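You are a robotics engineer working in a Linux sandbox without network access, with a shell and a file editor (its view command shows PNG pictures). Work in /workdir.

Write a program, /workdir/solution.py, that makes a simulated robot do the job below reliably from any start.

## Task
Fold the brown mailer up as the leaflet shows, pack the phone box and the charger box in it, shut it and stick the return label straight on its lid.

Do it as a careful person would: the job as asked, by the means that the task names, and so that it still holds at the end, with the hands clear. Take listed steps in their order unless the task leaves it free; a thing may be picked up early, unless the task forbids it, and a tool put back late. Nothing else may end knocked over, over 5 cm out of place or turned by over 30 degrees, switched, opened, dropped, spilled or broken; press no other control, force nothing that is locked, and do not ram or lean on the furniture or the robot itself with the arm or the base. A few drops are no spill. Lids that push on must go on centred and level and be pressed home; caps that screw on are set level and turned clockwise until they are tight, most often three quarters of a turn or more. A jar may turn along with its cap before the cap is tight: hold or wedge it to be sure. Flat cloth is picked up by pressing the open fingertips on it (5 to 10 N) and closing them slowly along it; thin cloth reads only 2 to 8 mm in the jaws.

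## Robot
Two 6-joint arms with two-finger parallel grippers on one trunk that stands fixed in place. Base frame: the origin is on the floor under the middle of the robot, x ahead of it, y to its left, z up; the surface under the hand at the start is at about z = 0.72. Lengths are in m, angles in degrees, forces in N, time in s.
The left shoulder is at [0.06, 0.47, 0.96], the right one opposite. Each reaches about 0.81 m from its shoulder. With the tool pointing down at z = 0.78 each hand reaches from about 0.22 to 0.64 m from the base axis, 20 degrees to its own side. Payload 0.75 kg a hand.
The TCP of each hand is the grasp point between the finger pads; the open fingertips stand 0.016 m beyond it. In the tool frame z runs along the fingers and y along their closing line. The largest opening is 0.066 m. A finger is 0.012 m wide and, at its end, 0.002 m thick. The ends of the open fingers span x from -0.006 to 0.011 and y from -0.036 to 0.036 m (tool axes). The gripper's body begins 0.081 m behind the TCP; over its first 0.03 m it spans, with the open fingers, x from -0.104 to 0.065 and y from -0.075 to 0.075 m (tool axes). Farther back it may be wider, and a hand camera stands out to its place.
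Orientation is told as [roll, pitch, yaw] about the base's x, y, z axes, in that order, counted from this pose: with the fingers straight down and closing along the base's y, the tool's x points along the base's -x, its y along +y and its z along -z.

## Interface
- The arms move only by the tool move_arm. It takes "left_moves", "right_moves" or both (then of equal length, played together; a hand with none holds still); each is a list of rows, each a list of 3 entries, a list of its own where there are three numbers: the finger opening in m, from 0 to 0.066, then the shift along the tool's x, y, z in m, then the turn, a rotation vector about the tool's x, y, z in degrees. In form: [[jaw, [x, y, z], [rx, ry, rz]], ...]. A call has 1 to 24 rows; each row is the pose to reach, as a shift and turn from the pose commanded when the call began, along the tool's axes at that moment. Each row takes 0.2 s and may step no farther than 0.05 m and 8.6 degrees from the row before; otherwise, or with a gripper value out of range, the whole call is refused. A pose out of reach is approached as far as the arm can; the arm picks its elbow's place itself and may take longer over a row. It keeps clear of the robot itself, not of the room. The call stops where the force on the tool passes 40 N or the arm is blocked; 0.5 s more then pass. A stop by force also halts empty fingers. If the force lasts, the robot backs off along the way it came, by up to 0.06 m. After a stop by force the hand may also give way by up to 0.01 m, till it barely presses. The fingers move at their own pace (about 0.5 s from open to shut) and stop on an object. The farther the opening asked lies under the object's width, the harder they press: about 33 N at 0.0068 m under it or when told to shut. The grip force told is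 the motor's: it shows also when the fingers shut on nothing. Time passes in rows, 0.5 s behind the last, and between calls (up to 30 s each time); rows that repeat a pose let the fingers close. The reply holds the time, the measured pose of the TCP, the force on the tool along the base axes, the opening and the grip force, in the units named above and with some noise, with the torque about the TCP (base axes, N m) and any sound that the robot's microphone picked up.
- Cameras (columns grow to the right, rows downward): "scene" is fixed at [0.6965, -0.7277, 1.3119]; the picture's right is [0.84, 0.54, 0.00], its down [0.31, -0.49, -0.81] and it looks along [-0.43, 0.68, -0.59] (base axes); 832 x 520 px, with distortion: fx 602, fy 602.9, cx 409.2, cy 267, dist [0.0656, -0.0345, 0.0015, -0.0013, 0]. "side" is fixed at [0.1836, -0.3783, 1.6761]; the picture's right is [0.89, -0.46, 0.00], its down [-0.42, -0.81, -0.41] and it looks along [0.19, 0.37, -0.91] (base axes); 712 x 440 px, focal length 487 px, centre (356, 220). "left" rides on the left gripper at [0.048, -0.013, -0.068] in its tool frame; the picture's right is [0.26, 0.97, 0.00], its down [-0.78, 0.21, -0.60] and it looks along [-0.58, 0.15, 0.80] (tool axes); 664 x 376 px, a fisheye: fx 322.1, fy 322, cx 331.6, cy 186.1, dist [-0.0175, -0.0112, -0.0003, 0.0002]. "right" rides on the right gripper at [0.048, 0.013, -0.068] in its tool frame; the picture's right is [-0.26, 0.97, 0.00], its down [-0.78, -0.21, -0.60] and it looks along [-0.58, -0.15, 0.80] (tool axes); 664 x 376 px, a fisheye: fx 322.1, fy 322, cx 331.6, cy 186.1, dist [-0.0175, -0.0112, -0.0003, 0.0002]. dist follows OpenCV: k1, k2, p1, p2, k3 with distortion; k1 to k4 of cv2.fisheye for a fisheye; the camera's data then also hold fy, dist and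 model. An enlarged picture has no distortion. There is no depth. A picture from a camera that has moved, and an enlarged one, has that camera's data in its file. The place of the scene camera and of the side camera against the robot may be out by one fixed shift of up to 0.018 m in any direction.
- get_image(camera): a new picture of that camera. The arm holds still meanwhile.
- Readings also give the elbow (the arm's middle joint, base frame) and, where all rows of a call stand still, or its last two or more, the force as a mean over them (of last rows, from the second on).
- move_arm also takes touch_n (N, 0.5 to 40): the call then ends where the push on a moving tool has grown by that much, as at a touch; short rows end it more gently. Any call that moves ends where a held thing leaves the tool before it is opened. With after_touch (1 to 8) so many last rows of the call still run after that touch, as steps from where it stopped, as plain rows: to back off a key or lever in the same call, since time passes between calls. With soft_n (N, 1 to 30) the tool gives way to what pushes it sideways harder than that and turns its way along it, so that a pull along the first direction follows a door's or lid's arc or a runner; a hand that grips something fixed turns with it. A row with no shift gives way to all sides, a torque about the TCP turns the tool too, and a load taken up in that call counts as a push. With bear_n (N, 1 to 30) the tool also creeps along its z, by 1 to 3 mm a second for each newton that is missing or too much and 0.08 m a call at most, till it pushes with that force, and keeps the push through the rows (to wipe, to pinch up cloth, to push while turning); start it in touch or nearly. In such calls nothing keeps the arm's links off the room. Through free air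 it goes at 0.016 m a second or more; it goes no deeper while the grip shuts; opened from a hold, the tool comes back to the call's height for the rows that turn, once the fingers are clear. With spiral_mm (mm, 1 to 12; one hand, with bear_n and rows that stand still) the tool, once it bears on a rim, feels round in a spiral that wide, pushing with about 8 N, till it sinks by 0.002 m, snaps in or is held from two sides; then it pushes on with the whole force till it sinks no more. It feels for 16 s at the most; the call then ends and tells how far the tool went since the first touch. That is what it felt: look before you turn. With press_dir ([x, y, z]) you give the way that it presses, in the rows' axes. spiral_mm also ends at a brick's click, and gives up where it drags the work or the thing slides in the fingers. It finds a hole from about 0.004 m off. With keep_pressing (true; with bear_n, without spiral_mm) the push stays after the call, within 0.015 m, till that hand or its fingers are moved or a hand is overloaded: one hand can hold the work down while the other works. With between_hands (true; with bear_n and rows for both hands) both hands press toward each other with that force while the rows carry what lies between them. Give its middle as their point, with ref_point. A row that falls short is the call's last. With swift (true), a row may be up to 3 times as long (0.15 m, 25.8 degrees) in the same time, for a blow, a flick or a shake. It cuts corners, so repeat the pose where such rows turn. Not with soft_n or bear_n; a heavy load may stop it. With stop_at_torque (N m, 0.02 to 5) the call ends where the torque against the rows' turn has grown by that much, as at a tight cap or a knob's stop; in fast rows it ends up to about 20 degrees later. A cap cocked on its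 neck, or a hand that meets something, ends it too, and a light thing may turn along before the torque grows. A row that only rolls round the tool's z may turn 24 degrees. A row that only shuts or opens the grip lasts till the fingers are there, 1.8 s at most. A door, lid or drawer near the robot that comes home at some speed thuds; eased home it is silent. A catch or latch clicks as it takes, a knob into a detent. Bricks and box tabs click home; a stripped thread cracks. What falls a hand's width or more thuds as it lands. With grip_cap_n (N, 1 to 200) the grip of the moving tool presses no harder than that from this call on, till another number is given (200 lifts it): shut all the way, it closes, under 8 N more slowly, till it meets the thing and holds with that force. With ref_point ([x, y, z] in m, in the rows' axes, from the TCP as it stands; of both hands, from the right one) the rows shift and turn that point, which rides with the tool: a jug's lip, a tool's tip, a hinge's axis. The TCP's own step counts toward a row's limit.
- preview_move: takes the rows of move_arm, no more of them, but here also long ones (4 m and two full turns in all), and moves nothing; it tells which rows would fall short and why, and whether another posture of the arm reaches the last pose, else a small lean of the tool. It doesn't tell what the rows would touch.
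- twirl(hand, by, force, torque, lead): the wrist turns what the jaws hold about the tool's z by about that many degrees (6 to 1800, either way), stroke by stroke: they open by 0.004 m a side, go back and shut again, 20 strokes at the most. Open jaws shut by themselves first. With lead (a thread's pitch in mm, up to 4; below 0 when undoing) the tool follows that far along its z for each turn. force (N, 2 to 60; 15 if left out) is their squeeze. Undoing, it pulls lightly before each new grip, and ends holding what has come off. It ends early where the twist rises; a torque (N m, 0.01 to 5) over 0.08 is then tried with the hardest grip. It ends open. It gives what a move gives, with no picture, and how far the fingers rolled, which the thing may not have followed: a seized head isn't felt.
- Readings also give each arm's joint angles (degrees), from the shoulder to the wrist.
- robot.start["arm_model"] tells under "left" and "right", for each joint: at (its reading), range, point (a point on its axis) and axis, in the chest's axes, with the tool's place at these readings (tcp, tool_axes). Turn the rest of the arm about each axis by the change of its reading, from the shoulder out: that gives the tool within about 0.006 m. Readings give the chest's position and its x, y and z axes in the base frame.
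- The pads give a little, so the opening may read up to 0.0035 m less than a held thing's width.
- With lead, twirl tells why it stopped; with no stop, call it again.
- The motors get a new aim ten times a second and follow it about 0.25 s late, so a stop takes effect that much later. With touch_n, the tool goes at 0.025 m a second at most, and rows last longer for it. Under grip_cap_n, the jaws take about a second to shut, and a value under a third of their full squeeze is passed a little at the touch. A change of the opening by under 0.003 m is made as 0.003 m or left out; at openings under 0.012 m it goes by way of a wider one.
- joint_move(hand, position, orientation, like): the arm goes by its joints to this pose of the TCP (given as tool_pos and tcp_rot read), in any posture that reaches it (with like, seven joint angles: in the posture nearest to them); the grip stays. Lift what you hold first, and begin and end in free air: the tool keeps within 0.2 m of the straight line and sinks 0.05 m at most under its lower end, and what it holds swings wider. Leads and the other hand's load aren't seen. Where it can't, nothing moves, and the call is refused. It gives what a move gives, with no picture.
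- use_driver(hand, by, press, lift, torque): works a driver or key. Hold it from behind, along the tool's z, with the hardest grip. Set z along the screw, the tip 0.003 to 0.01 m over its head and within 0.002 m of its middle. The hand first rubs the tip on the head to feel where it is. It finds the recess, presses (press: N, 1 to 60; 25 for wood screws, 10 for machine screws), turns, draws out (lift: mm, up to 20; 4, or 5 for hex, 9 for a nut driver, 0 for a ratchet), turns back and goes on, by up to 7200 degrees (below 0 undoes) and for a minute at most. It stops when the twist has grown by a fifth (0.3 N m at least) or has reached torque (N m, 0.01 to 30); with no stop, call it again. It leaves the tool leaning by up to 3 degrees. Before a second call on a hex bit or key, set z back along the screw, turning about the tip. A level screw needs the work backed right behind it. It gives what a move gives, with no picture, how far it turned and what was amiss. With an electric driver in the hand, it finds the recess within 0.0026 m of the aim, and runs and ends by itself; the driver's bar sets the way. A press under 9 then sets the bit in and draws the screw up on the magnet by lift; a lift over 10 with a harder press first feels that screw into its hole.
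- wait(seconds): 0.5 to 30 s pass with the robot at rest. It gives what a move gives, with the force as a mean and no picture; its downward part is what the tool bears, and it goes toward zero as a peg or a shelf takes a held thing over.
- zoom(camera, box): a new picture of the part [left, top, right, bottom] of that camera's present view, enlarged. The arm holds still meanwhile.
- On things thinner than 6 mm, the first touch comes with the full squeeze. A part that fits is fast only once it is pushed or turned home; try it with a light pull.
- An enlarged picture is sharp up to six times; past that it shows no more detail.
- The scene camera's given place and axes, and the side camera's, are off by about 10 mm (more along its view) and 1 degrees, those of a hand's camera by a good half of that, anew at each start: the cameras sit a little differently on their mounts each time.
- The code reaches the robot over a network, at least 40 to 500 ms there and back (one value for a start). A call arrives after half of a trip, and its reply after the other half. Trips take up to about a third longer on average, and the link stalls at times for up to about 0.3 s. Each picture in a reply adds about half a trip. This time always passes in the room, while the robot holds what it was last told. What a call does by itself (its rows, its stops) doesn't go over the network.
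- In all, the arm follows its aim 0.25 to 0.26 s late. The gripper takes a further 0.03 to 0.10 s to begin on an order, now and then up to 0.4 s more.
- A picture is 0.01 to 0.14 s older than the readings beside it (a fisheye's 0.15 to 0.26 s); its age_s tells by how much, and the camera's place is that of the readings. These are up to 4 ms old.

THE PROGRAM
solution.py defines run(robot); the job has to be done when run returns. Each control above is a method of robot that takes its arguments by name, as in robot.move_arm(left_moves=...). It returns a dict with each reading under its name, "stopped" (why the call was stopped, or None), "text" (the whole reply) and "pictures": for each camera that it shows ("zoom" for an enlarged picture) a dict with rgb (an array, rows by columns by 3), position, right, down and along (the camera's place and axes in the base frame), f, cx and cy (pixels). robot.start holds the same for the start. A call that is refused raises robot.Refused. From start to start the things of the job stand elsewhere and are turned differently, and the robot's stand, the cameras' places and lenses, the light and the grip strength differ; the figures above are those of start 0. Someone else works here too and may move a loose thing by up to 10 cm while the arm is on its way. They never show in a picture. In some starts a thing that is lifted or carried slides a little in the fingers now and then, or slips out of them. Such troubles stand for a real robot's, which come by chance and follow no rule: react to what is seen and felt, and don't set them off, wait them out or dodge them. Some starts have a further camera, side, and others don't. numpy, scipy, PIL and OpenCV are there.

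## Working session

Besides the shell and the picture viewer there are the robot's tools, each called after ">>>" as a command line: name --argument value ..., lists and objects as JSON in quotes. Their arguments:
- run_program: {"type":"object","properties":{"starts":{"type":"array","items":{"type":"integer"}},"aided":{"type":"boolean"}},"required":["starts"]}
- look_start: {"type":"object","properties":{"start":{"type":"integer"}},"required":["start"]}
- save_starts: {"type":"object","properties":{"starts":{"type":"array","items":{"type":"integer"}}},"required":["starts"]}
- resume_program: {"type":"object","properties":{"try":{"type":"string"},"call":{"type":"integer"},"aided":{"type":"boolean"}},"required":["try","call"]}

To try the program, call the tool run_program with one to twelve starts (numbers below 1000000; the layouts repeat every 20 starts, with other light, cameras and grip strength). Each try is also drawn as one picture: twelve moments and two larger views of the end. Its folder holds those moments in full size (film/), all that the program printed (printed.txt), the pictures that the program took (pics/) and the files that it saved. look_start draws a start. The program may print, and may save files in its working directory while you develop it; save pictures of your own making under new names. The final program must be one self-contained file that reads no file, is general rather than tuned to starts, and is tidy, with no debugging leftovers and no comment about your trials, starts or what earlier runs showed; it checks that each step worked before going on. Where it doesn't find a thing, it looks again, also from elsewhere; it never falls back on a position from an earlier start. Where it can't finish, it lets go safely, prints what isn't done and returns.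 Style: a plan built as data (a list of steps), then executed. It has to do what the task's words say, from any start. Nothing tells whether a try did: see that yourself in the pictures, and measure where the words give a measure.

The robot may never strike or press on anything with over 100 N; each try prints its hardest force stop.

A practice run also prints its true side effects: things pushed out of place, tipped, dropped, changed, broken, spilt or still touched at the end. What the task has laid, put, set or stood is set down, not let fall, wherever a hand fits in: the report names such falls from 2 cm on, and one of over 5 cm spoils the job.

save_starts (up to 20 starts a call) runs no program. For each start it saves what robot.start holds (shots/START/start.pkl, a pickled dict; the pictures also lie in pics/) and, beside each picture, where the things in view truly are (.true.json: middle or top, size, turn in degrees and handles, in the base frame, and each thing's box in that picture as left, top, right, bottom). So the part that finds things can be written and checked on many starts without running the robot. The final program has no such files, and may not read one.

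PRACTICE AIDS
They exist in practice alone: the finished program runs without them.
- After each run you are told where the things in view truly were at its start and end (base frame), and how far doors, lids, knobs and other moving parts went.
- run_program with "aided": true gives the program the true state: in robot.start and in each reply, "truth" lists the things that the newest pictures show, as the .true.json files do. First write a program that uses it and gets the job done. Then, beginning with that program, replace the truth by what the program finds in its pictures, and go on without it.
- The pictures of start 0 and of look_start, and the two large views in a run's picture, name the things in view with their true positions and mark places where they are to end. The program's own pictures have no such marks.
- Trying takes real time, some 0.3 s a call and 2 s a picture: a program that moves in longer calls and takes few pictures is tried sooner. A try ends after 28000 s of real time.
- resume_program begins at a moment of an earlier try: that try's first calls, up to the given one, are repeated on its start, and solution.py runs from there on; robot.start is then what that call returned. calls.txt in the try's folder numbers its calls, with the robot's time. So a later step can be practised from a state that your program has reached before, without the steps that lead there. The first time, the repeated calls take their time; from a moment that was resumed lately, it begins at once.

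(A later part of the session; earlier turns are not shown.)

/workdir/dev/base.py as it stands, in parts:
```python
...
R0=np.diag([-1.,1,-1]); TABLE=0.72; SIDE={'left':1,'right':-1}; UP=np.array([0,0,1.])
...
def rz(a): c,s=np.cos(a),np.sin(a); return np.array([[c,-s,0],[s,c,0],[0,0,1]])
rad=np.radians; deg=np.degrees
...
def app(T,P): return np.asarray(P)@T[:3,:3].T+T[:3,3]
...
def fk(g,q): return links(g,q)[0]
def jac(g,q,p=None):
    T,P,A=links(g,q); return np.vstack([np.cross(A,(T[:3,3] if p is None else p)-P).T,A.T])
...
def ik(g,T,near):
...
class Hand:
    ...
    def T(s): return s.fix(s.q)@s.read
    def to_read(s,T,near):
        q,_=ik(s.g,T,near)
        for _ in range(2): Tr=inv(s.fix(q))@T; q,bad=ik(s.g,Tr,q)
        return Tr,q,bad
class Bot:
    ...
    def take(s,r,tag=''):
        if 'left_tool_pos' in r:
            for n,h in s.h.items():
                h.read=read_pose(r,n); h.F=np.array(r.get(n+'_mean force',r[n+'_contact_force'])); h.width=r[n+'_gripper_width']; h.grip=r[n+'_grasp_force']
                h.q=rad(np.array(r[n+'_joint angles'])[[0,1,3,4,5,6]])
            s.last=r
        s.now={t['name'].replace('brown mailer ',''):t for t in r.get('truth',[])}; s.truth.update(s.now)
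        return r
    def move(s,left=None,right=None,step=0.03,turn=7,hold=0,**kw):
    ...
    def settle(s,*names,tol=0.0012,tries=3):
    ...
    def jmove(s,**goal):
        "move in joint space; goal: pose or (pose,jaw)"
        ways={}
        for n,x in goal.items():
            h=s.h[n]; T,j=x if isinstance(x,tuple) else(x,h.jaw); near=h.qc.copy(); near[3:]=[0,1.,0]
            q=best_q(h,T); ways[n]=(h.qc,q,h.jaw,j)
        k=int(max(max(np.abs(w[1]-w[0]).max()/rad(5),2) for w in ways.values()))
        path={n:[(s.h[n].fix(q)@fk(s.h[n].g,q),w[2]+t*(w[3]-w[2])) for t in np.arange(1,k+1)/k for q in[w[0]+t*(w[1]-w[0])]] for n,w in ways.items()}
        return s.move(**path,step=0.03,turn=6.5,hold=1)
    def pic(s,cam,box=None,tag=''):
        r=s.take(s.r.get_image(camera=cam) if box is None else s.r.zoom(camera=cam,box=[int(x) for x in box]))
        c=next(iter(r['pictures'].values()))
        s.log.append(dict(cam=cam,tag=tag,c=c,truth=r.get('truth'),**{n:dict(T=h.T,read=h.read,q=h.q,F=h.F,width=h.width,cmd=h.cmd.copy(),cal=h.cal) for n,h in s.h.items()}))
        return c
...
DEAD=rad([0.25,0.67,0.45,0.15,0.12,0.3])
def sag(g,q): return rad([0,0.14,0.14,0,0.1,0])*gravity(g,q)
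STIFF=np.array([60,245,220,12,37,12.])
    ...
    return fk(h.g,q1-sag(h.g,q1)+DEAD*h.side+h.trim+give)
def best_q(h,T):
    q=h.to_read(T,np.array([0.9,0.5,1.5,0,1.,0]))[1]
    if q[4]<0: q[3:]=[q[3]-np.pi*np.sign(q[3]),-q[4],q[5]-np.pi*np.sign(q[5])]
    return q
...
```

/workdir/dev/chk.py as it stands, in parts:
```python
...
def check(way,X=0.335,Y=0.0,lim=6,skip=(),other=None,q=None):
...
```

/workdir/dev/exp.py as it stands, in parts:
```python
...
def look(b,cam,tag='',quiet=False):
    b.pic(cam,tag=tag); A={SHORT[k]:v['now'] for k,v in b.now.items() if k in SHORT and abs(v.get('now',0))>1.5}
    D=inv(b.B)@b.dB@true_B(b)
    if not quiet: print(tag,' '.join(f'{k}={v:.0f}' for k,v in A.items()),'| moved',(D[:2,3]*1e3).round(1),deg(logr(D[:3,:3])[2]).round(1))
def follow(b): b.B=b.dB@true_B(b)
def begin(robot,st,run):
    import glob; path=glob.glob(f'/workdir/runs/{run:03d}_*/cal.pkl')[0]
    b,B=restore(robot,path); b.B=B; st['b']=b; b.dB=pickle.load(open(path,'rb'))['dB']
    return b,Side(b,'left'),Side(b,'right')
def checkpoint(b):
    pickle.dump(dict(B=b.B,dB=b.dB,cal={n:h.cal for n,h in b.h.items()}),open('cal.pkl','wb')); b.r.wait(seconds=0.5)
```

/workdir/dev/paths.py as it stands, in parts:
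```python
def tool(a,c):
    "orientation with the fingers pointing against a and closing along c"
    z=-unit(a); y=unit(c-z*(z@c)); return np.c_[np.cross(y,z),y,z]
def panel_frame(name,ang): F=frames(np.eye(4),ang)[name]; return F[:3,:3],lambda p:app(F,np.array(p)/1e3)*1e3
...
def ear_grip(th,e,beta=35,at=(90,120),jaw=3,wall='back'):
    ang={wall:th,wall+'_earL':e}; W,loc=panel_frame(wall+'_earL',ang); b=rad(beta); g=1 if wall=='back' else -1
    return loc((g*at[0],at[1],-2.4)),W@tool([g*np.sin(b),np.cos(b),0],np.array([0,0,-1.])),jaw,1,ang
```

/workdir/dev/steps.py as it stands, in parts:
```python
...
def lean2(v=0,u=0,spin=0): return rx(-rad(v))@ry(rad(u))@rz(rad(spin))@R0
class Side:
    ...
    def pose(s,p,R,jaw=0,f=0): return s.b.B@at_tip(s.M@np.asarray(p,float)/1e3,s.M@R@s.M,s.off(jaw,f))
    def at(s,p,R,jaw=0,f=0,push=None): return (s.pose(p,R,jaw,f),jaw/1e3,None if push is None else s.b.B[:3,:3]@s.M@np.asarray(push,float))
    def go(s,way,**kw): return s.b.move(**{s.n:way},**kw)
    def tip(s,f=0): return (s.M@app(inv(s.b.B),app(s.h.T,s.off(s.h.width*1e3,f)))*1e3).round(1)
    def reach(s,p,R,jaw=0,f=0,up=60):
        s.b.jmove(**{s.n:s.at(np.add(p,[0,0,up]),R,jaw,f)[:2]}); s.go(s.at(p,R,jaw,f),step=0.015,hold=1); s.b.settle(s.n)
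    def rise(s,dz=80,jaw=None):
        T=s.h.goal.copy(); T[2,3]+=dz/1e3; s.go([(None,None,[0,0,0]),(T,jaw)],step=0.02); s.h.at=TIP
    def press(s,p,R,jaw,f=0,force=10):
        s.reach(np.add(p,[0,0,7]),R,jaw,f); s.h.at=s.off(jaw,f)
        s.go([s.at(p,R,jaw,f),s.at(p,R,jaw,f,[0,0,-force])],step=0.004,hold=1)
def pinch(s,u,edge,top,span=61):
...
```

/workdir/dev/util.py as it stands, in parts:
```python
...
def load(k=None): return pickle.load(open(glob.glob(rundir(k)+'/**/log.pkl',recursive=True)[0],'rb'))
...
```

```bash
cd /workdir/dev; python3 - <<'E'
s=open('base.py').read()
s=s.replace('''    def pic(s,cam''','''    def swing(s,n,T,flip):
        "joint move to T with the wrist bent the usual way or the other"
        h=s.h[n]; q=best_q(h,T,flip); C=fk(h.g,q-sag(h.g,q)); M=C[:3,:3]@R0
        r=s.take(s.r.joint_move(hand=n,position=C[:3,3].tolist(),orientation=deg([np.arctan2(M[2,1],M[2,2]),-np.arcsin(M[2,0]),np.arctan2(M[1,0],M[0,0])]).tolist(),like=np.insert(deg(q),2,0).tolist()))
        print('swing',r['time'],deg(q).round(),deg(h.q).round(),r['stopped'])
        h.cmd,h.qc,h.goal=C,q,T; h.trim=np.zeros(6)
    def pic(s,cam''')
s=s.replace('''def best_q(h,T):''','''def best_q(h,T,flip=False):''').replace("    if q[4]<0: q[3:]=[q[3]-np","    if(q[4]<0)!=flip: q[3:]=[q[3]-np").replace("q=best_q(h,T); ways","q=best_q(h,T,h.qc[4]<0); ways")
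s=s.replace('''    def to_read(s''','''    def load(s):
        "force on the tool point that the give of the joints tells, and the torque about it"
        e=s.q+0-ik(s.g,s.cmd,s.q)[0]-sag(s.g,s.q)+DEAD*s.side
        w=np.linalg.solve(jac(s.g,s.q,app(s.read,s.at)).T,e*STIFF); return w
    def to_read(s''')
open('base.py','w').write(s)
E
cat > e7.py <<'E'
@guard
def run(robot,st):
    b,L,R=begin(robot,st,25)
    pinch(L,85,146.5,36); look(b,'left','pinched'); follow(b)
    R.press((0,15,2.8),lean2(25,0,90),60,0,force=12)
    p,Rg,*_=ear_grip(0,31,30,at=(85,118))
    b.move(left=pose([0.36,0.25,0.95],R0)); b.swing('left',L.pose((102,152,100),Rg,66,1),True)
    L.go([L.at((104,152,25),Rg,66,1),L.at((102,150,4),Rg,66,1)],step=0.02,hold=1); b.settle('left'); print(L.tip(1))
    L.go([L.at((99,145,2.5),Rg,66,1),L.at((83,115,4),Rg,66,1)],step=0.008,hold=1); look(b,'left',f'under {L.tip(1)}')
    w=ear_grip(0,40,30,at=(84,116),jaw=3)
    L.go(L.at(*w[:4]),step=0.005); L.h.jaw=0; L.go(L.h.goal,hold=4,grip_cap_n=200); look(b,'left',f'grip {L.tip(1)} {L.h.width} {L.h.grip}')
    R.rise(20); b.jmove(right=pose([0.35,-0.25,0.95],R0))
    for th,e in((20,36),(45,25),(70,12),(90,0),(105,-5),(120,-12),(135,-20)):
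        w=ear_grip(th,e,30,at=(84,116),jaw=3)
        L.go(L.pose(*w[:4]),step=0.008,turn=5,hold=1); look(b,'left',f'{th} {e} {np.round(w[0])} {L.tip(1)} {L.h.width}')
        if th>60: b.pic('scene',[150,100,650,420])
    checkpoint(b)
E
./mk.sh base.py model.py calib.py exp.py steps.py paths.py e7.py
```

```text
(no output)
```

>>> resume_program --try "025_start16" --call 42 --aided true

```text
start 16: the program ran to its end; ended at 95 s after 6 calls; force stops 0; side effects: pa box back is still touched; pa box left back ear is still touched; picture: runs/028_start16/film.png
truly, at the start (base frame, m): brown mailer middle [0.332, 0.109, 0.721], turned -75.0 degrees; phone box middle [0.606, 0.345, 0.729], turned 110.0 degrees; brown mailer inside top [0.336, 0.11, 0.723], turned -75.0 degrees; charger box middle [0.371, 0.387, 0.729], turned 49.0 degrees; return label middle [0.522, -0.174, 0.795], turned -90.0 degrees; brown mailer right outer wall middle [0.364, -0.015, 0.721], turned to -0.0 degrees (shut 90.0, open 0.0); brown mailer right wall top middle [0.373, -0.046, 0.721], turned to 0.0 degrees (shut 90.0, open 0.0); brown mailer right inner wall middle [0.381, -0.078, 0.721], turned to 0.0 degrees (shut 90.0, open 0.0); brown mailer right front ear middle [0.28, -0.028, 0.721], turned to -0.0 degrees (shut 90.0, open 0.0); brown mailer right back ear middle [0.444, 0.015, 0.721], turned to 0.0 degrees (shut 90.0, open 0.0); brown mailer front wall middle [0.249, 0.088, 0.721], turned to 0.0 degrees (shut 90.0, open 0.0); brown mailer left inner wall middle [0.283, 0.296, 0.721], turned to 0.0 degrees (shut 90.0, open 0.0); brown mailer back wall middle [0.415, 0.131, 0.721], turned to -0.0 degrees (shut 90.0, open 0.0); brown mailer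 left wall top middle [0.291, 0.265, 0.721], turned to 0.0 degrees (shut 90.0, open 0.0); brown mailer left outer wall middle [0.3, 0.233, 0.721], turned to -0.0 degrees (shut 90.0, open 0.0); brown mailer left back ear middle [0.384, 0.247, 0.721], turned to 0.0 degrees (shut 90.0, open 0.0)
truly, at the end (base frame, m): brown mailer middle [0.377, 0.045, 0.722], turned -85.0 degrees; phone box middle [0.606, 0.345, 0.729], turned 110.0 degrees; brown mailer inside top [0.381, 0.045, 0.723], turned -85.0 degrees; charger box middle [0.371, 0.387, 0.729], turned 49.0 degrees; return label middle [0.522, -0.174, 0.795], turned -90.0 degrees; brown mailer left back ear middle [0.45, 0.172, 0.722], turned to 0.7 degrees (shut 90.0, open 0.0); brown mailer left lid wing middle [0.537, 0.169, 0.722], turned to 0.3 degrees (shut 90.0, open 0.0); brown mailer left outer wall middle [0.365, 0.172, 0.722], turned to 0.0 degrees (shut 90.0, open 0.0); brown mailer left wall top middle [0.362, 0.205, 0.722], turned to -0.0 degrees (shut 90.0, open 0.0); brown mailer left inner wall middle [0.359, 0.237, 0.722], turned to -0.0 degrees (shut 90.0, open 0.0); brown mailer back wall middle [0.463, 0.053, 0.721], turned to -0.0 degrees (shut 90.0, open 0.0); brown mailer lid middle [0.547, 0.061, 0.721], turned to 0.0 degrees (shut 90.0, open 0.0); brown mailer left front ear middle [0.281, 0.156, 0.722], turned to 0.0 degrees (shut 90.0, open 0.0); brown mailer tuck flap middle [0.627, 0.068, 0.722], turned to -0.0 degrees (shut 90.0, open 0.0); brown mailer front wall middle [0.292, 0.037, 0.722], turned to 0.3 degrees (shut 90.0, open 0.0); brown mailer right back ear middle [0.473, -0.067, 0.722], turned to 0.2 degrees (shut 90.0, open 0.0)
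truly, parts that move: brown mailer right outer wall turns from 90 (shut) to 0 (open) degrees: -0 at the start, -0 to -0 on the way, -0 at the end; brown mailer right wall top turns from 90 (shut) to 0 (open) degrees: 0 at the start, -0.1 to 0 on the way, -0.1 at the end; brown mailer right inner wall turns from 90 (shut) to 0 (open) degrees: 0 at the start, 0 to 0 on the way, -0 at the end; brown mailer right front ear turns from 90 (shut) to 0 (open) degrees: -0 at the start, -0 to -0 on the way, -0 at the end; brown mailer right back ear turns from 90 (shut) to 0 (open) degrees: 0 at the start, 0 to 0.2 on the way, 0.2 at the end; brown mailer front wall turns from 90 (shut) to 0 (open) degrees: 0 at the start, 0 to 0.3 on the way, 0.3 at the end; brown mailer left inner wall turns from 90 (shut) to 0 (open) degrees: 0 at the start, 0 to 0 on the way, -0 at the end; brown mailer back wall turns from 90 (shut) to 0 (open) degrees: -0 at the start, -0 to -0 on the way, -0 at the end
pinch 0.0607 9.4 [85.6 85.3  3.6] [ 86.8 148.    1.3]
n.py", line 369, in pinch
    s.go([(s.pose(p,R(a),w-5*(a/50)**2,-1),(w-5*(a/50)**2-5)/1e3) for a in(0,3,7,12,18,24,30,36,42) if a<=top],turn=8,hold=1)
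    ~~~~^^^^^^^^^^^^^^^^^^^^^^^^^^^^^^^^^^^^^^^^^^^^^^^^^^^^^^^^^^^^^^^^^^^^^^^^^^^^^^^^^^^^^^^^^^^^^^^^^^^^^^^^^^^^^^^^^^^^^
  File "solution.py", line 354, in go
    def go(s,way,**kw): return s.b.move(**{s.n:way},**kw)
                               ~~~~~~~~^^^^^^^^^^^^^^^^^^
  File "solution.py", line 124, in move
    if bad>0: raise ValueError(f'out of range {n} {bad:.3f} {deg(q1).round()}')
              ^^^^^^^^^^^^^^^^^^^^^^^^^^^^^^^^^^^^^^^^^^^^^^^^^^^^^^^^^^^^^^^^^
ValueError: out of range left 0.039 [ 47.  72.  33. -22. 103.  54.]
```

```bash
cd /workdir/dev; sed -i 's/146.5,36)/146.5,30)/' e7.py; ./mk.sh base.py model.py calib.py exp.py steps.py paths.py e7.py
```

```text
(no output)
```

>>> resume_program --try "025_start16" --call 42 --aided true

```text
start 16: the program ran to its end; ended at 157 s after 46 calls; force stops 0; side effects: pa box left back ear is still touched; picture: runs/029_start16/film.png
truly, at the start (base frame, m): brown mailer middle [0.332, 0.109, 0.721], turned -75.0 degrees; phone box middle [0.606, 0.345, 0.729], turned 110.0 degrees; brown mailer inside top [0.336, 0.11, 0.723], turned -75.0 degrees; charger box middle [0.371, 0.387, 0.729], turned 49.0 degrees; return label middle [0.522, -0.174, 0.795], turned -90.0 degrees; brown mailer right outer wall middle [0.364, -0.015, 0.721], turned to -0.0 degrees (shut 90.0, open 0.0); brown mailer right wall top middle [0.373, -0.046, 0.721], turned to 0.0 degrees (shut 90.0, open 0.0); brown mailer right inner wall middle [0.381, -0.078, 0.721], turned to 0.0 degrees (shut 90.0, open 0.0); brown mailer right front ear middle [0.28, -0.028, 0.721], turned to -0.0 degrees (shut 90.0, open 0.0); brown mailer right back ear middle [0.444, 0.015, 0.721], turned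 to 0.0 degrees (shut 90.0, open 0.0); brown mailer front wall middle [0.249, 0.088, 0.721], turned to 0.0 degrees (shut 90.0, open 0.0); brown mailer left inner wall middle [0.283, 0.296, 0.721], turned to 0.0 degrees (shut 90.0, open 0.0); brown mailer back wall middle [0.415, 0.131, 0.721], turned to -0.0 degrees (shut 90.0, open 0.0); brown mailer left wall top middle [0.291, 0.265, 0.721], turned to 0.0 degrees (shut 90.0, open 0.0); brown mailer left outer wall middle [0.3, 0.233, 0.721], turned to -0.0 degrees (shut 90.0, open 0.0); brown mailer left back ear middle [0.384, 0.247, 0.721], turned to 0.0 degrees (shut 90.0, open 0.0)
truly, at the end (base frame, m): brown mailer middle [0.379, 0.039, 0.722], turned -84.0 degrees; phone box middle [0.606, 0.345, 0.729], turned 110.0 degrees; brown mailer inside top [0.383, 0.039, 0.723], turned -84.0 degrees; charger box middle [0.371, 0.387, 0.729], turned 49.0 degrees; return label middle [0.522, -0.174, 0.795], turned -90.0 degrees; brown mailer left back ear middle [0.409, 0.161, 0.747], turned to -19.4 degrees (shut 90.0, open 0.0); brown mailer left outer wall middle [0.366, 0.166, 0.722], turned to 0.6 degrees (shut 90.0, open 0.0); brown mailer left wall top middle [0.362, 0.199, 0.722], turned to -0.0 degrees (shut 90.0, open 0.0); brown mailer left lid wing middle [0.344, 0.145, 0.804], turned to 0.3 degrees (shut 90.0, open 0.0); brown mailer left inner wall middle [0.359, 0.231, 0.722], turned to -0.0 degrees (shut 90.0, open 0.0); brown mailer back wall middle [0.415, 0.043, 0.743], turned to 134.4 degrees (shut 90.0, open 0.0); brown mailer left front ear middle [0.282, 0.149, 0.722], turned to 0.8 degrees (shut 90.0, open 0.0); brown mailer lid middle [0.356, 0.037, 0.803], turned to -0.3 degrees (shut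 90.0, open 0.0); brown mailer front wall middle [0.294, 0.03, 0.722], turned to 0.5 degrees (shut 90.0, open 0.0); brown mailer tuck flap middle [0.3, 0.031, 0.861], turned to -0.0 degrees (shut 90.0, open 0.0); blue battery cover middle [0.325, -0.31, 0.724], turned -90.0 degrees
truly, parts that move: brown mailer right outer wall turns from 90 (shut) to 0 (open) degrees: -0 at the start, -0 to 0.6 on the way, 0.6 at the end; brown mailer right wall top turns from 90 (shut) to 0 (open) degrees: 0 at the start, -0.1 to 0 on the way, -0 at the end; brown mailer right inner wall turns from 90 (shut) to 0 (open) degrees: 0 at the start, 0 to 0 on the way, -0 at the end; brown mailer right front ear turns from 90 (shut) to 0 (open) degrees: -0 at the start, -0 to 0.4 on the way, 0.4 at the end; brown mailer right back ear turns from 90 (shut) to 0 (open) degrees: 0 at the start, 0 to 0.3 on the way, 0.3 at the end; brown mailer front wall turns from 90 (shut) to 0 (open) degrees: 0 at the start, 0 to 0.5 on the way, 0.5 at the end; brown mailer left inner wall turns from 90 (shut) to 0 (open) degrees: 0 at the start, 0 to 0 on the way, -0 at the end; brown mailer back wall turns from 90 (shut) to 0 (open) degrees: -0 at the start, -0 to 134.4 on the way, 134.4 at the end
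pinch 0.0607 9.4 [85.6 85.3  3.6] [ 86.8 148.    1.3]
  up 0.0575 4.2 [86.6 85.1  4.5] [ 86.3 137.3  33.1]
pinched back_earL=14 | moved [ 1.8 -5.9] 0.8
swing 118.6 [  13.   49.   76. -120.  -86.  160.] [  14.   48.   77. -120.  -85.  160.] None
[103.1 149.2   4. ]
under [ 85.3 117.5   3.8] back_earL=19 | moved [ 0.1 -0.1] 0.0
grip [ 84.6 110.1  15.2] 0.0019 33.1 back_earL=40 back=2 | moved [ 0.4 -0.5] -0.2
20 36 [ 79. 113.  21.] [ 78.2 113.4  20.9] 0.0019 back_earL=35 back=18 | moved [ 1.2 -0.2] 1.2
45 25 [ 71. 115.  26.] [ 70.6 114.5  26.8] 0.0019 back_earL=24 back=43 | moved [ 1.2 -0.8] 1.3
70 12 [ 64. 116.  28.] [ 63.6 114.1  30.1] 0.0019 back_earL=11 back=68 | moved [ 0.4 -1. ] 0.6
90 0 [ 59. 116.  29.] [ 58.8 114.   30.1] 0.0019 back=88 | moved [ 0.4 -1. ] 0.4
105 -5 [ 53. 116.  29.] [ 53.  114.2  30.3] 0.0019 back_earL=-6 back=104 | moved [ 1.3 -0.9] 0.6
120 -12 [ 49. 115.  29.] [ 48.2 114.1  29.8] 0.0019 back_earL=-13 back=119 | moved [ 1.4 -0.4] 1.0
135 -20 [ 44. 114.  28.] [ 42.9 113.2  28.4] 0.0019 back_earL=-20 back=134 | moved [-0.2  1. ] -0.2
```

```bash
cd /workdir/dev; tail -3 ../runs/029_start16/calls.txt | cut -c1-150; cat > e7.py <<'E'
@guard
def run(robot,st):
    b,L,R=begin(robot,st,29); L.h.jaw=0
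    for th,e in((145,-24),(153,-27),(160,-29),(165,-30),(140,-20),(110,-8),(88,0)):
        w=ear_grip(th,e,30,at=(84,116),jaw=3)
        L.go(L.pose(*w[:4]),step=0.008,turn=5,hold=1); look(b,'left',f'{th} {e} {np.round(w[0])} {L.tip(1)} {L.h.width} {L.h.load().round(2)}')
        if th==165: b.pic('scene',[150,100,650,420])
    L.go((L.h.goal,0.04),hold=2); look(b,'left','open')
    L.go(L.h.goal@pose([0,0,-0.05]),hold=2); look(b,'left','out'); b.pic('scene',[150,100,650,420])
    checkpoint(b)
E
./mk.sh base.py model.py calib.py exp.py steps.py paths.py e7.py; python3 -c "
exec(open('chk.py').read())
sk=[(f,'back_earL') for f in('f+','f-')]
check([ear_grip(th,e,30,at=(84,116)) for th,e in((135,-20),(145,-24),(153,-27),(160,-29),(165,-30))],skip=sk,Y=0.04,q=rad([20,40,120,-70,-50,-30]))"
```

```text
86 154.7 s get_image
87 155.2 s zoom
88 156.7 s wait
[ 44 114  28] q [ 39 125 -65 -47 -36]  back=135 | 
[ 40 113  26] q [ 38 128 -56 -46 -52]  back=145 | 
[ 37 113  24] q [ 38 130 -47 -46 -66]  back=153 | 
[ 35 112  22] q [ 38 132 -38 -48 -78]  back=160 | 
[ 33 112  21] q [ 39 133 -32 -51 -87]  back=165 | 
```

>>> resume_program --try "029_start16" --call 88 --aided true

```text
start 16: the program ran to its end; ended at 180 s after 21 calls; force stops 0; side effects: none; picture: runs/030_start16/film.png
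truly, at the start (base frame, m): brown mailer middle [0.332, 0.109, 0.721], turned -75.0 degrees; phone box middle [0.606, 0.345, 0.729], turned 110.0 degrees; brown mailer inside top [0.336, 0.11, 0.723], turned -75.0 degrees; charger box middle [0.371, 0.387, 0.729], turned 49.0 degrees; return label middle [0.522, -0.174, 0.795], turned -90.0 degrees; brown mailer right outer wall middle [0.364, -0.015, 0.721], turned to -0.0 degrees (shut 90.0, open 0.0); brown mailer right wall top middle [0.373, -0.046, 0.721], turned to 0.0 degrees (shut 90.0, open 0.0); brown mailer right inner wall middle [0.381, -0.078, 0.721], turned to 0.0 degrees (shut 90.0, open 0.0); brown mailer right front ear middle [0.28, -0.028, 0.721], turned to -0.0 degrees (shut 90.0, open 0.0); brown mailer right back ear middle [0.444, 0.015, 0.721], turned to 0.0 degrees (shut 90.0, open 0.0); brown mailer front wall middle [0.249, 0.088, 0.721], turned to 0.0 degrees (shut 90.0, open 0.0); brown mailer left inner wall middle [0.283, 0.296, 0.721], turned to 0.0 degrees (shut 90.0, open 0.0); brown mailer back wall middle [0.415, 0.131, 0.721], turned to -0.0 degrees (shut 90.0, open 0.0); brown mailer left wall top middle [0.291, 0.265, 0.721], turned to 0.0 degrees (shut 90.0, open 0.0); brown mailer left outer wall middle [0.3, 0.233, 0.721], turned to -0.0 degrees (shut 90.0, open 0.0); brown mailer left back ear middle [0.384, 0.247, 0.721], turned to 0.0 degrees (shut 90.0, open 0.0)
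truly, at the end (base frame, m): brown mailer middle [0.377, 0.041, 0.721], turned -87.0 degrees; phone box middle [0.606, 0.345, 0.729], turned 110.0 degrees; brown mailer inside top [0.381, 0.041, 0.723], turned -87.0 degrees; charger box middle [0.371, 0.387, 0.729], turned 49.0 degrees; return label middle [0.522, -0.174, 0.795], turned -90.0 degrees; brown mailer left back ear middle [0.429, 0.164, 0.75], turned to 0.3 degrees (shut 90.0, open 0.0); brown mailer left wall top middle [0.369, 0.202, 0.722], turned to 1.2 degrees (shut 90.0, open 0.0); brown mailer left inner wall middle [0.368, 0.234, 0.724], turned to 1.2 degrees (shut 90.0, open 0.0); brown mailer left lid wing middle [0.435, 0.153, 0.836], turned to 0.3 degrees (shut 90.0, open 0.0); brown mailer left outer wall middle [0.371, 0.169, 0.722], turned to 0.6 degrees (shut 90.0, open 0.0); brown mailer left front ear middle [0.287, 0.157, 0.723], turned to 1.3 degrees (shut 90.0, open 0.0); brown mailer back wall middle [0.435, 0.044, 0.751], turned to 86.5 degrees (shut 90.0, open 0.0); brown mailer lid middle [0.44, 0.044, 0.835], turned to -0.2 degrees (shut 90.0, open 0.0); brown mailer tuck flap middle [0.446, 0.044, 0.916], turned to -0.0 degrees (shut 90.0, open 0.0); brown mailer front wall middle [0.291, 0.037, 0.722], turned to 0.9 degrees (shut 90.0, open 0.0); blue battery cover middle [0.325, -0.31, 0.724], turned -90.0 degrees
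truly, parts that move: brown mailer right outer wall turns from 90 (shut) to 0 (open) degrees: -0 at the start, -0 to 0.6 on the way, 0.6 at the end; brown mailer right wall top turns from 90 (shut) to 0 (open) degrees: 0 at the start, -0.1 to 0 on the way, -0 at the end; brown mailer right inner wall turns from 90 (shut) to 0 (open) degrees: 0 at the start, 0 to 0 on the way, 0 at the end; brown mailer right front ear turns from 90 (shut) to 0 (open) degrees: -0 at the start, -0 to 0.4 on the way, 0.4 at the end; brown mailer right back ear turns from 90 (shut) to 0 (open) degrees: 0 at the start, 0 to 0.3 on the way, 0.3 at the end; brown mailer front wall turns from 90 (shut) to 0 (open) degrees: 0 at the start, 0 to 2.9 on the way, 0.9 at the end; brown mailer left inner wall turns from 90 (shut) to 0 (open) degrees: 0 at the start, 0 to 2.1 on the way, 1.2 at the end; brown mailer back wall turns from 90 (shut) to 0 (open) degrees: -0 at the start, -0 to 148.2 on the way, 86.5 at the end
145 -24 [ 40. 113.  26.] [ 40.7 111.7  30.7] 0.0021 [-0.82  1.2  11.42  1.86  1.03 -0.12] back_earL=-23 back=141 front=2 | moved [-1.   0.1] -0.6
153 -27 [ 37. 113.  24.] [ 39.  109.7  32.1] 0.0025 [-2.2   1.31 17.59  2.75  1.48  0.15] back_earL=-25 back=145 front=3 | moved [-2.1 -0.7] -1.3
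160 -29 [ 35. 112.  22.] [ 38.6 109.   31.3] 0.0036 [-1.43  0.83 14.35  2.    1.29  0.15] back_earL=-26 back=147 front=2 | moved [-2.5 -0.8] -1.4
165 -30 [ 33. 112.  21.] [ 39.1 110.3  30.5] 0.0046 [-0.05  1.66 14.47  1.76  1.62 -0.19] back_earL=-27 outerL=3 front_earL=3 back=148 front=2 | moved [-2.6 -0.8] -1.4
140 -20 [ 42. 114.  26.] [ 39.6 112.8  28.1] 0.0019 [-1.8   0.39  8.23  1.64  0.49  0.19] back_earL=-11 back=135 | moved [-27.6  11.4] -13.8
110 -8 [ 52. 115.  29.] [ 52.  114.7  31.3] 0.0019 [ 0.25  0.11  5.43  1.14  0.26 -0.15] back_earL=3 topL=4 back=110 | moved [-24.1  12.8] -14.6
88 0 [ 60. 116.  29.] [ 61.9 114.7  33.8] 0.0019 [ 2.41 -0.51  6.43  1.37  0.37 -0.51] back_earL=4 outerL=3 topL=6 innerL=2 back=89 | moved [-4.4 -0.5] -4.7
open back=86 | moved [-2.3  3.5] -3.5
out back=86 | moved [-2.3  3.5] -3.5
```

```bash
cd /workdir/dev; cat > a7.py <<'E'
exec(open('chk.py').read())
sk=[(f,w+'_earL') for f in('f+','f-') for w in('front','back')]
def flipped(w):
    p,R,jaw,f,ang=w; return p,R@rz(np.pi),jaw,-f,ang
def withang(w,a): w[4].update(a); return w
for beta,fl in((0,0),(15,0),(25,0),(15,1)):
    print(beta,fl); way=[ear_grip(0,31,beta,at=(85,118),wall='front',jaw=66)]+[ear_grip(th,e,beta,at=(84,116),wall='front') for th,e in((0,42),(20,42),(45,38),(70,25),(85,10),(95,-3),(105,-12),(120,-22),(135,-27),(150,-30))]
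    check([flipped(w) if fl else w for w in way],skip=sk,Y=0.04)
print('back, front up')
check([withang(ear_grip(th,e,30,at=(84,116)),{'front':86}) for th,e in((105,-5),(120,-12),(135,-20),(150,-26))],skip=sk,Y=0.04,q=rad([20,40,120,-70,-50,30]))
E
python3 a7.py
```

```text
0 0
[-85 116  11] q [ 35 141 125  57 -86]  front=0 | 
[-84 112  14] q [ 33 140 124  44 -82]  front=0 | 
[-78 112  22] q [ 35 130  94  49 -46]  front=20 | 
[-68 113  29] q [ 45 119  80  66 -20]  front=45 | d405/table -14, d405/innerL -9
[-60 115  30] q [ 56 115  87  82 -10]  front=70 | rail/table 4, rail/innerL 6, motor/table 5, d405/table -66, d405/innerL -9, f+/innerL 5
[-58 116  29] q [ 62 121 102  90  -8]  front=85 | rail/table 3, rail/innerL 4, motor/table -6, motor/innerL 3, d405/table -83, f+/innerL 2, f-/innerL 4
[-58 116  29] q [ 64 129 118  96  -6]  front=95 | rail/table 2, rail/innerL -7, motor/table -8, d405/table -85, f-/innerL -9
[-56 115  30] q [ 63 134 131  98   2]  front=105 | rail/table -3, rail/innerL -5, motor/table -6, d405/table -79, f-/innerL -9
[-52 114  30] q [ 57 141 147  94  18]  front=120 | rail/table -1, rail/innerL 2, motor/table 6, d405/table -58, PLATFORM 0
[-45 113  29] q [ 50 143 149  82  35]  front=135 | rail/table 3, d405/table -31, PLATFORM 0
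[-39 112  26] q [ 44 142 143  69  53]  front=150 | d405/table -1, PLATFORM 0
15 0
[-85 116  11] q [  36  148  156   64 -101]  front=0 | PLATFORM 0
[-84 112  14] q [  34  147  160   50 -103]  front=0 | PLATFORM 0
[-78 112  22] q [ 30 140 123  40 -65]  front=20 | 
[-68 113  29] q [ 36 129  91  51 -25]  front=45 | 
[-60 115  30] q [ 46 124  91  67  -9]  front=70 | d405/table -32, d405/innerL -1
[-58 116  29] q [ 50 129 104  74  -4]  front=85 | d405/table -51
[-58 116  29] q [ 51 135 119  78  -1]  front=95 | d405/table -52
[-56 115  30] q [ 50 139 129  78   8]  front=105 | d405/table -47
[-52 114  30] q [ 44 142 137  70  26]  front=120 | d405/table -25, PLATFORM 0
[-45 113  29] q [ 40 140 131  60  47]  front=135 | d405/table 0, PLATFORM 0
[-39 112  26] q [ 38 135 117  53  71]  front=150 | PLATFORM 5
25 0
[-85 116  11] q [  38  150  177   70 -105] BAD front=0 | PLATFORM 0
[-84 112  14] q [  36  148  182   57 -111] BAD front=0 | PLATFORM 0
[-78 112  22] q [ 28 144 149  38 -81]  front=20 | PLATFORM 0
[-68 113  29] q [ 31 134 102  41 -30]  front=45 | 
[-60 115  30] q [ 39 129  95  56  -7]  front=70 | d405/table -7
[-58 116  29] q [ 43 132 106  63   0]  front=85 | d405/table -26
[-58 116  29] q [ 43 137 119  65   5]  front=95 | d405/table -28
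[-56 115  30] q [ 41 139 126  63  16]  front=105 | d405/table -22
[-52 114  30] q [ 37 140 127  56  36]  front=120 | d405/table -2
[-45 113  29] q [ 35 135 114  50  62]  front=135 | 
[-39 112  26] q [ 37 129  97  50  88]  front=150 | 
15 1
[-85 116  11] q [ 36 148 158  64  79]  front=0 | PLATFORM 0
[-84 112  14] q [ 34 147 161  51  76]  front=0 | PLATFORM 0
[-78 112  22] q [ 30 140 124  40 115]  front=20 | PLATFORM 0
[-68 113  29] q [ 35 130  92  51 155]  front=45 | 
[-60 115  30] q [ 45 125  92  67 172]  front=70 | eye/table -2, eye/innerL -9
[-58 116  29] q [ 49 129 105  74 176] BAD front=85 | eye/table -11, eye/innerL -9
[-58 116  29] q [ 50 135 119  77 180] BAD front=95 | eye/table -10
[-56 115  30] q [ 49 139 129  77 189] BAD front=105 | eye/table -5
[-52 114  30] q [ 43 142 136  70 207] BAD front=120 | 
[-45 113  29] q [ 39 139 130  59 228] BAD front=135 | 
[-39 112  26] q [ 38 134 116  53 252] BAD front=150 | 
back, front up
[ 53 116  29] q [ 42 120 -75 -53   3]  back=105 front=86 | 
[ 49 115  29] q [ 41 122 -71 -51 -16]  back=120 front=86 | 
[ 44 114  28] q [ 39 125 -65 -47 -36]  back=135 front=86 | 
[ 38 113  25] q [ 38 129 -50 -46 -60]  back=150 front=86 | 
```

```bash
cd /workdir/dev; python3 lay.py
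```

```text
(no output)
```

View /workdir/pics/t.png

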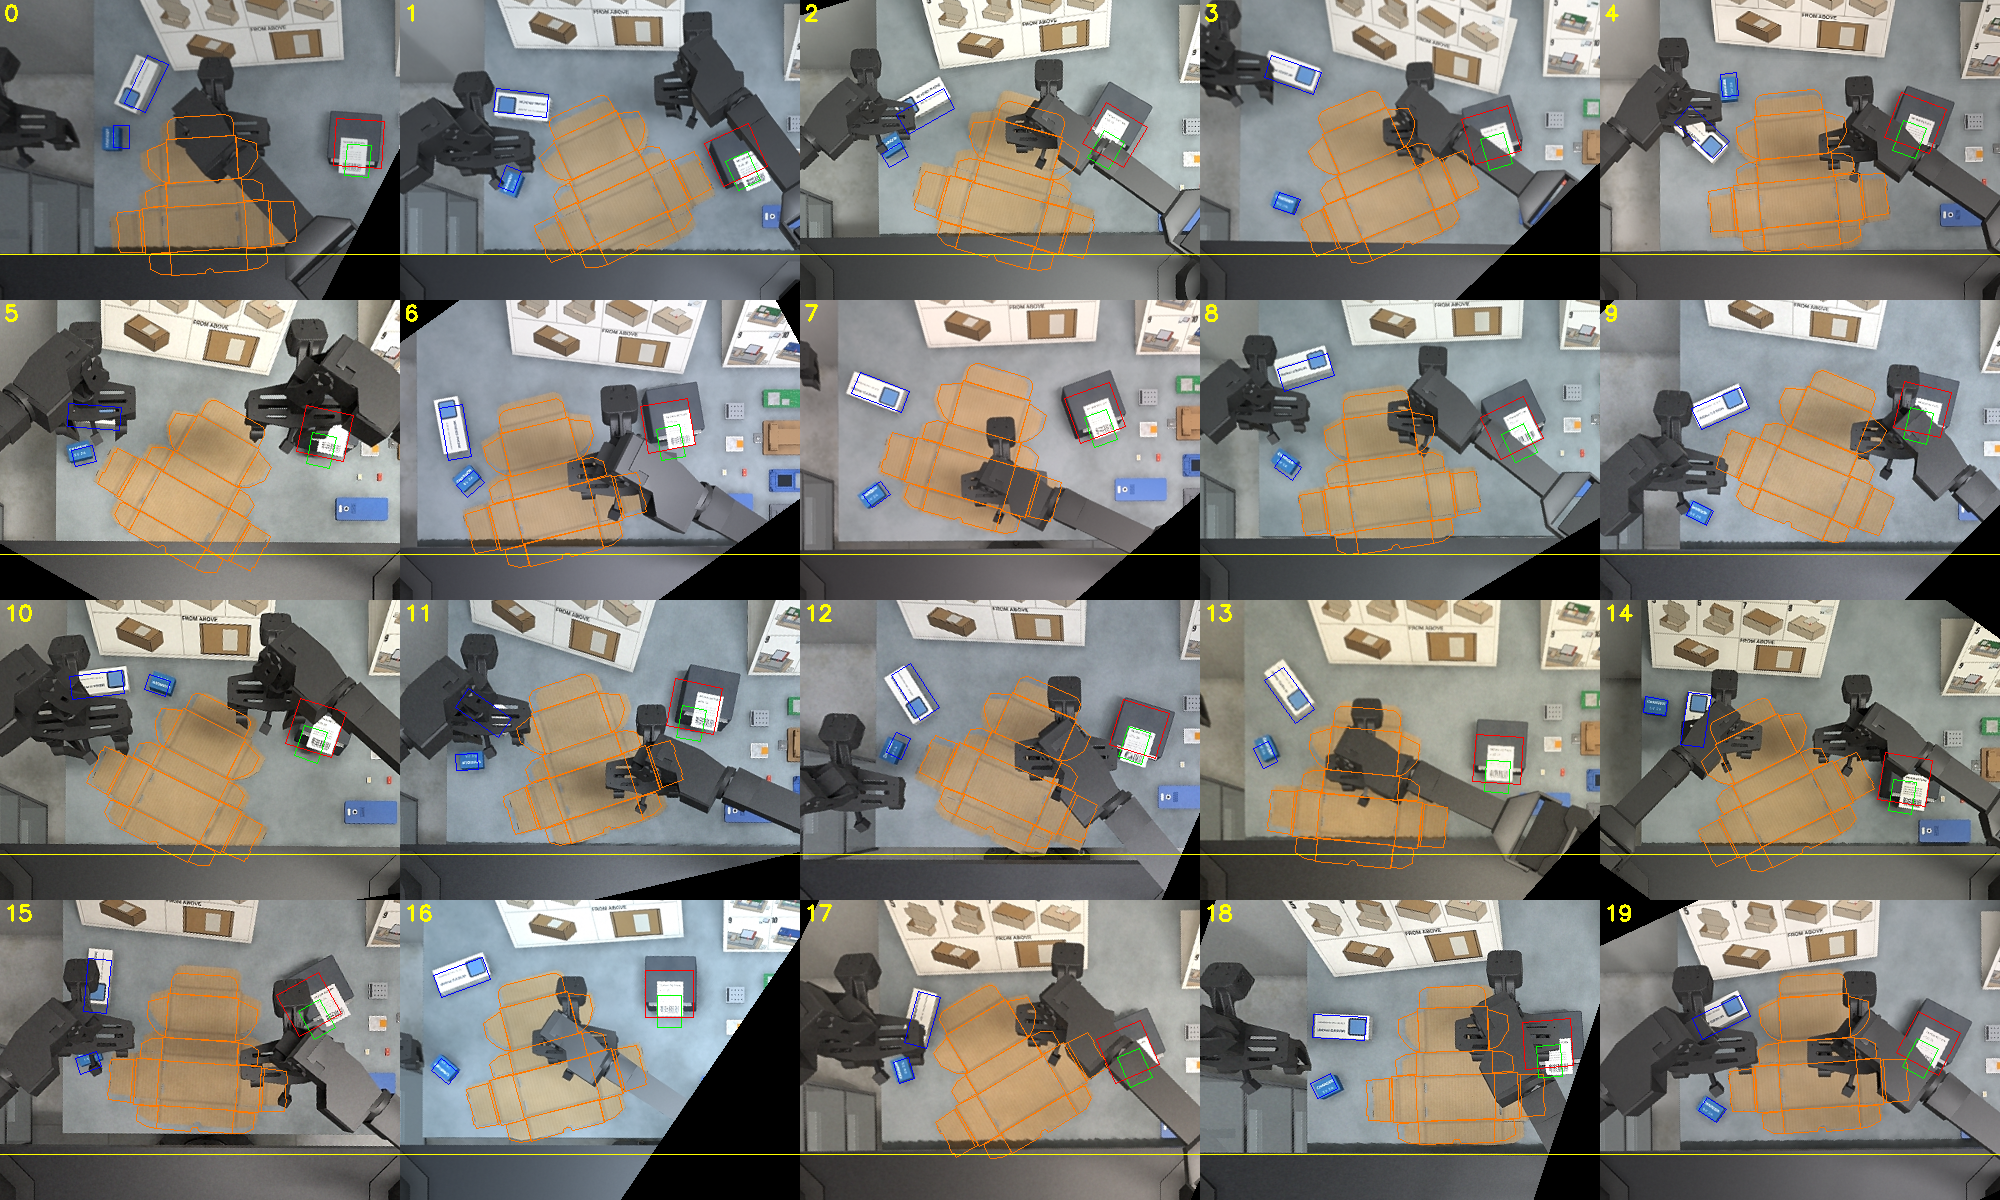

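```bash
cd /workdir/dev; cat >> paths.py <<'E'
def ear_way(wall,keys,at=(84,116)):
    "keys: wall angle, ear angle, and how far the hand has turned toward the wall's top"
    way=[]
    for th,e,beta in keys:
        ang={wall:th,wall+'_earL':e}; W,loc=panel_frame(wall+'_earL',ang); b=rad(beta); g=1 if wall=='back' else -1
        a=np.array([g*np.sin(b),np.cos(b),0])
        way.append((loc(np.array([g*at[0],at[1]+6,-2.4])-6*a),W@tool(a,np.array([0,0,-1.])),3,1,ang))
    return way
FRONT_KEYS=((0,42,0),(20,42,8),(45,36,28),(70,20,42),(90,0,47),(105,-7,47),(120,-13,47),(135,-17,47),(152,-20,47))
E
cat > a7.py <<'E'
exec(open('chk.py').read())
sk=[(f,w+'_earL') for f in('f+','f-') for w in('front','back')]
way=ear_way('front',FRONT_KEYS)
for w in way: w[4]['back']=86
check(way,skip=sk,Y=0.04)
E
python3 a7.py; tail -1 ../runs/030_start16/calls.txt
cat > e7.py <<'E'
@guard
def run(robot,st):
    b,L,R=begin(robot,st,30); follow_now(b)
    L.rise(80); b.swing('left',pose([0.33,0.22,0.92],R0),False)
    pinch(L,-85,146.5,30); look(b,'left','pinched'); follow(b)
    R.press((0,15,2.8),lean2(25,0,-90),60,0,force=12)
    Rg=lean2(55)
    L.reach((-84,152,4),Rg,66,1,up=50)
    L.go([L.at((-84,145,2.5),Rg,66,1),L.at((-84,116,4),Rg,66,1)],step=0.008,hold=1); look(b,'left',f'under {L.tip(1)}')
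    way=ear_way('front',FRONT_KEYS)
    L.go(L.at(*way[0][:4]),step=0.005); L.h.jaw=0; L.go(L.h.goal,hold=4,grip_cap_n=200); look(b,'left',f'grip {L.tip(1)} {L.h.width} {L.h.grip}')
    R.rise(20); b.jmove(right=pose([0.30,-0.25,0.95],R0))
    for w in way[1:]+way[-2:3:-1]:
        L.go(L.pose(*w[:4]),step=0.008,turn=5,hold=1); look(b,'left',f'{np.round(w[0])} {L.tip(1)} {L.h.width}')
        if w[4]['front'] in(70,152): b.pic('scene',[150,100,650,420])
    L.go((L.h.goal,0.04),hold=2)
    L.go(L.h.goal@pose([0,0,-0.05]),hold=2); look(b,'left','out'); b.pic('scene',[150,100,650,420])
    checkpoint(b)
E
cat >> exp.py <<'E'
def follow_now(b): b.pic('scene'); follow(b)
E
./mk.sh base.py model.py calib.py exp.py steps.py paths.py e7.py
```

```text
[-84 112  14] q [ 33 140 124  44 -82]  front=0 back=86 | 
[-77 112  22] q [ 32 136 108  43 -55]  front=20 back=86 | 
[-66 114  27] q [ 30 136 110  39 -35]  front=45 back=86 | 
[-59 117  25] q [ 30 136 111  38  -9]  front=70 back=86 | 
[-59 118  25] q [ 30 136 112  36  19]  front=90 back=86 | 
[-56 117  25] q [ 31 132  95  39  48]  front=105 back=86 | 
[-51 117  25] q [ 34 126  81  44  73]  front=120 back=86 | 
[-47 116  24] q [ 38 118  70  53  94]  front=135 back=86 | 
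[-41 116  21] q [ 46 108  63  66 111]  front=152 back=86 | eye/back_earL -1
109 180.3 s wait
```

>>> resume_program --try "030_start16" --call 109 --aided true

```text
start 16: the program ran to its end; ended at 273 s after 61 calls; force stops 1, the hardest at 40 N; side effects: none; picture: runs/031_start16/film.png
truly, at the start (base frame, m): brown mailer middle [0.332, 0.109, 0.721], turned -75.0 degrees; phone box middle [0.606, 0.345, 0.729], turned 110.0 degrees; brown mailer inside top [0.336, 0.11, 0.723], turned -75.0 degrees; charger box middle [0.371, 0.387, 0.729], turned 49.0 degrees; return label middle [0.522, -0.174, 0.795], turned -90.0 degrees; brown mailer right outer wall middle [0.364, -0.015, 0.721], turned to -0.0 degrees (shut 90.0, open 0.0); brown mailer right wall top middle [0.373, -0.046, 0.721], turned to 0.0 degrees (shut 90.0, open 0.0); brown mailer right inner wall middle [0.381, -0.078, 0.721], turned to 0.0 degrees (shut 90.0, open 0.0); brown mailer right front ear middle [0.28, -0.028, 0.721], turned to -0.0 degrees (shut 90.0, open 0.0); brown mailer right back ear middle [0.444, 0.015, 0.721], turned to 0.0 degrees (shut 90.0, open 0.0); brown mailer front wall middle [0.249, 0.088, 0.721], turned to 0.0 degrees (shut 90.0, open 0.0); brown mailer left inner wall middle [0.283, 0.296, 0.721], turned to 0.0 degrees (shut 90.0, open 0.0); brown mailer back wall middle [0.415, 0.131, 0.721], turned to -0.0 degrees (shut 90.0, open 0.0); brown mailer left wall top middle [0.291, 0.265, 0.721], turned to 0.0 degrees (shut 90.0, open 0.0); brown mailer left outer wall middle [0.3, 0.233, 0.721], turned to -0.0 degrees (shut 90.0, open 0.0); brown mailer left back ear middle [0.384, 0.247, 0.721], turned to 0.0 degrees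 (shut 90.0, open 0.0)
truly, at the end (base frame, m): brown mailer middle [0.397, 0.034, 0.721], turned -78.0 degrees; phone box middle [0.606, 0.345, 0.729], turned 110.0 degrees; brown mailer inside top [0.401, 0.034, 0.723], turned -78.0 degrees; charger box middle [0.371, 0.387, 0.729], turned 49.0 degrees; return label middle [0.522, -0.174, 0.795], turned -90.0 degrees; brown mailer left front ear middle [0.312, 0.138, 0.749], turned to 2.5 degrees (shut 90.0, open 0.0); brown mailer left inner wall middle [0.357, 0.222, 0.724], turned to 1.2 degrees (shut 90.0, open 0.0); brown mailer left wall top middle [0.363, 0.191, 0.722], turned to 1.1 degrees (shut 90.0, open 0.0); brown mailer left outer wall middle [0.37, 0.159, 0.722], turned to 0.5 degrees (shut 90.0, open 0.0); brown mailer left back ear middle [0.434, 0.164, 0.749], turned to 0.2 degrees (shut 90.0, open 0.0); brown mailer left lid wing middle [0.458, 0.158, 0.833], turned to 0.3 degrees (shut 90.0, open 0.0); brown mailer front wall middle [0.336, 0.02, 0.75], turned to 78.1 degrees (shut 90.0, open 0.0); brown mailer back wall middle [0.46, 0.047, 0.75], turned to 75.7 degrees (shut 90.0, open 0.0); brown mailer lid middle [0.48, 0.051, 0.832], turned to -0.3 degrees (shut 90.0, open 0.0); blue battery cover middle [0.325, -0.31, 0.724], turned -90.0 degrees; brown mailer tuck flap middle [0.5, 0.056, 0.91], turned to -0.0 degrees (shut 90.0, open 0.0)
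truly, parts that move: brown mailer right outer wall turns from 90 (shut) to 0 (open) degrees: -0 at the start, -0 to 0.7 on the way, -0 at the end; brown mailer right wall top turns from 90 (shut) to 0 (open) degrees: 0 at the start, 0 to 0 on the way, -0 at the end; brown mailer right inner wall turns from 90 (shut) to 0 (open) degrees: 0 at the start, -0.1 to 0 on the way, -0.1 at the end; brown mailer right front ear turns from 90 (shut) to 0 (open) degrees: -0 at the start, -1.2 to 0.5 on the way, -1.1 at the end; brown mailer right back ear turns from 90 (shut) to 0 (open) degrees: 0 at the start, -11.8 to 0 on the way, -11.8 at the end; brown mailer front wall turns from 90 (shut) to 0 (open) degrees: 0 at the start, -1.4 to 141.6 on the way, 78.1 at the end; brown mailer left inner wall turns from 90 (shut) to 0 (open) degrees: 0 at the start, 0 to 2.1 on the way, 1.2 at the end; brown mailer back wall turns from 90 (shut) to 0 (open) degrees: -0 at the start, -0 to 148.2 on the way, 75.7 at the end
swing 186.0 [ 43.   8. 108.  -0.  64.  43.] [ 43.   8. 108.  -0.  63.  43.] None
pinch 0.0601 9.2 [-83.3  85.8   3.3] [-82.9 147.8   1.1]
  up 0.0571 4.6 [-82.7  85.5   4. ] [-83.2 137.1  32.8]
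pinched front_earL=15 back=85 | moved [ 1.9 -1.1] 1.0
  ! 218.6 ['stopped in row 2 (right hand): the force on the tool passed its limit at 40 N (the readings are from after the stop); the commanded pose is now the measured one']
under [-82.1 115.4   4.4] front_earL=18 back=78 back_earR=-12 | moved [ 7.  -1.4] 6.1
grip [-80.3 105.3  22. ] 0.0021 32.9 front_earL=38 back=78 back_earR=-12 | moved [  5.2 -10.3] 4.1
[-77. 112.  22.] [-74.4 108.6  27.1] 0.0019 front_earL=43 front=10 back=78 | moved [13.2 -0.7] 7.4
[-66. 114.  27.] [-70.7 108.8  29.4] 0.0046 front_earL=45 front=13 back=78 | moved [25.6  7.1] 12.6
[-59. 117.  25.] [-69.8 111.1  29.7] 0.0101 front_earL=43 front=26 back=78 | moved [23.6  6.5] 13.1
[-59. 118.  25.] [-59.1 112.8  29.5] 0.0021 front_earL=14 front=79 back=76 | moved [20.9 -5.7] 13.3
[-56. 117.  25.] [-52.8 116.   27.5] 0.0019 front_earL=4 front=95 back=76 | moved [26.9 -5.1] 11.3
[-51. 117.  25.] [-47.5 116.4  27. ] 0.0019 front_earL=-5 front=111 back=76 | moved [30.8 -7.3] 9.3
[-47. 116.  24.] [-41.5 116.3  26.2] 0.0019 front_earL=-12 front=128 back=76 | moved [32.6 -9.5] 7.3
[-41. 116.  21.] [-38.  114.8  26.1] 0.0025 front_earL=-15 front=141 back=76 | moved [ 33.5 -11.5] 7.3
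[-47. 116.  24.] [-43.7 116.3  26.1] 0.0019 front_earL=-10 front=127 back=76 | moved [34.8 -6.6] 9.3
[-51. 117.  25.] [-48.2 116.8  26.8] 0.0019 front_earL=-5 outerL=2 front=111 back=76 | moved [32.8 -6.5] 10.3
[-56. 117.  25.] [-51.7 117.2  26.6] 0.0019 front_earL=2 outerL=2 front=97 back=76 | moved [27.8 -7.1] 10.3
[-59. 118.  25.] [-55.7 117.8  26.4] 0.0019 front_earL=8 topL=2 outerL=2 innerL=2 front=84 back=76 | moved [ 15.6 -10.4] 8.3
out front_earL=2 front=78 back=76 | moved [17.7 -7.5] 8.5
```

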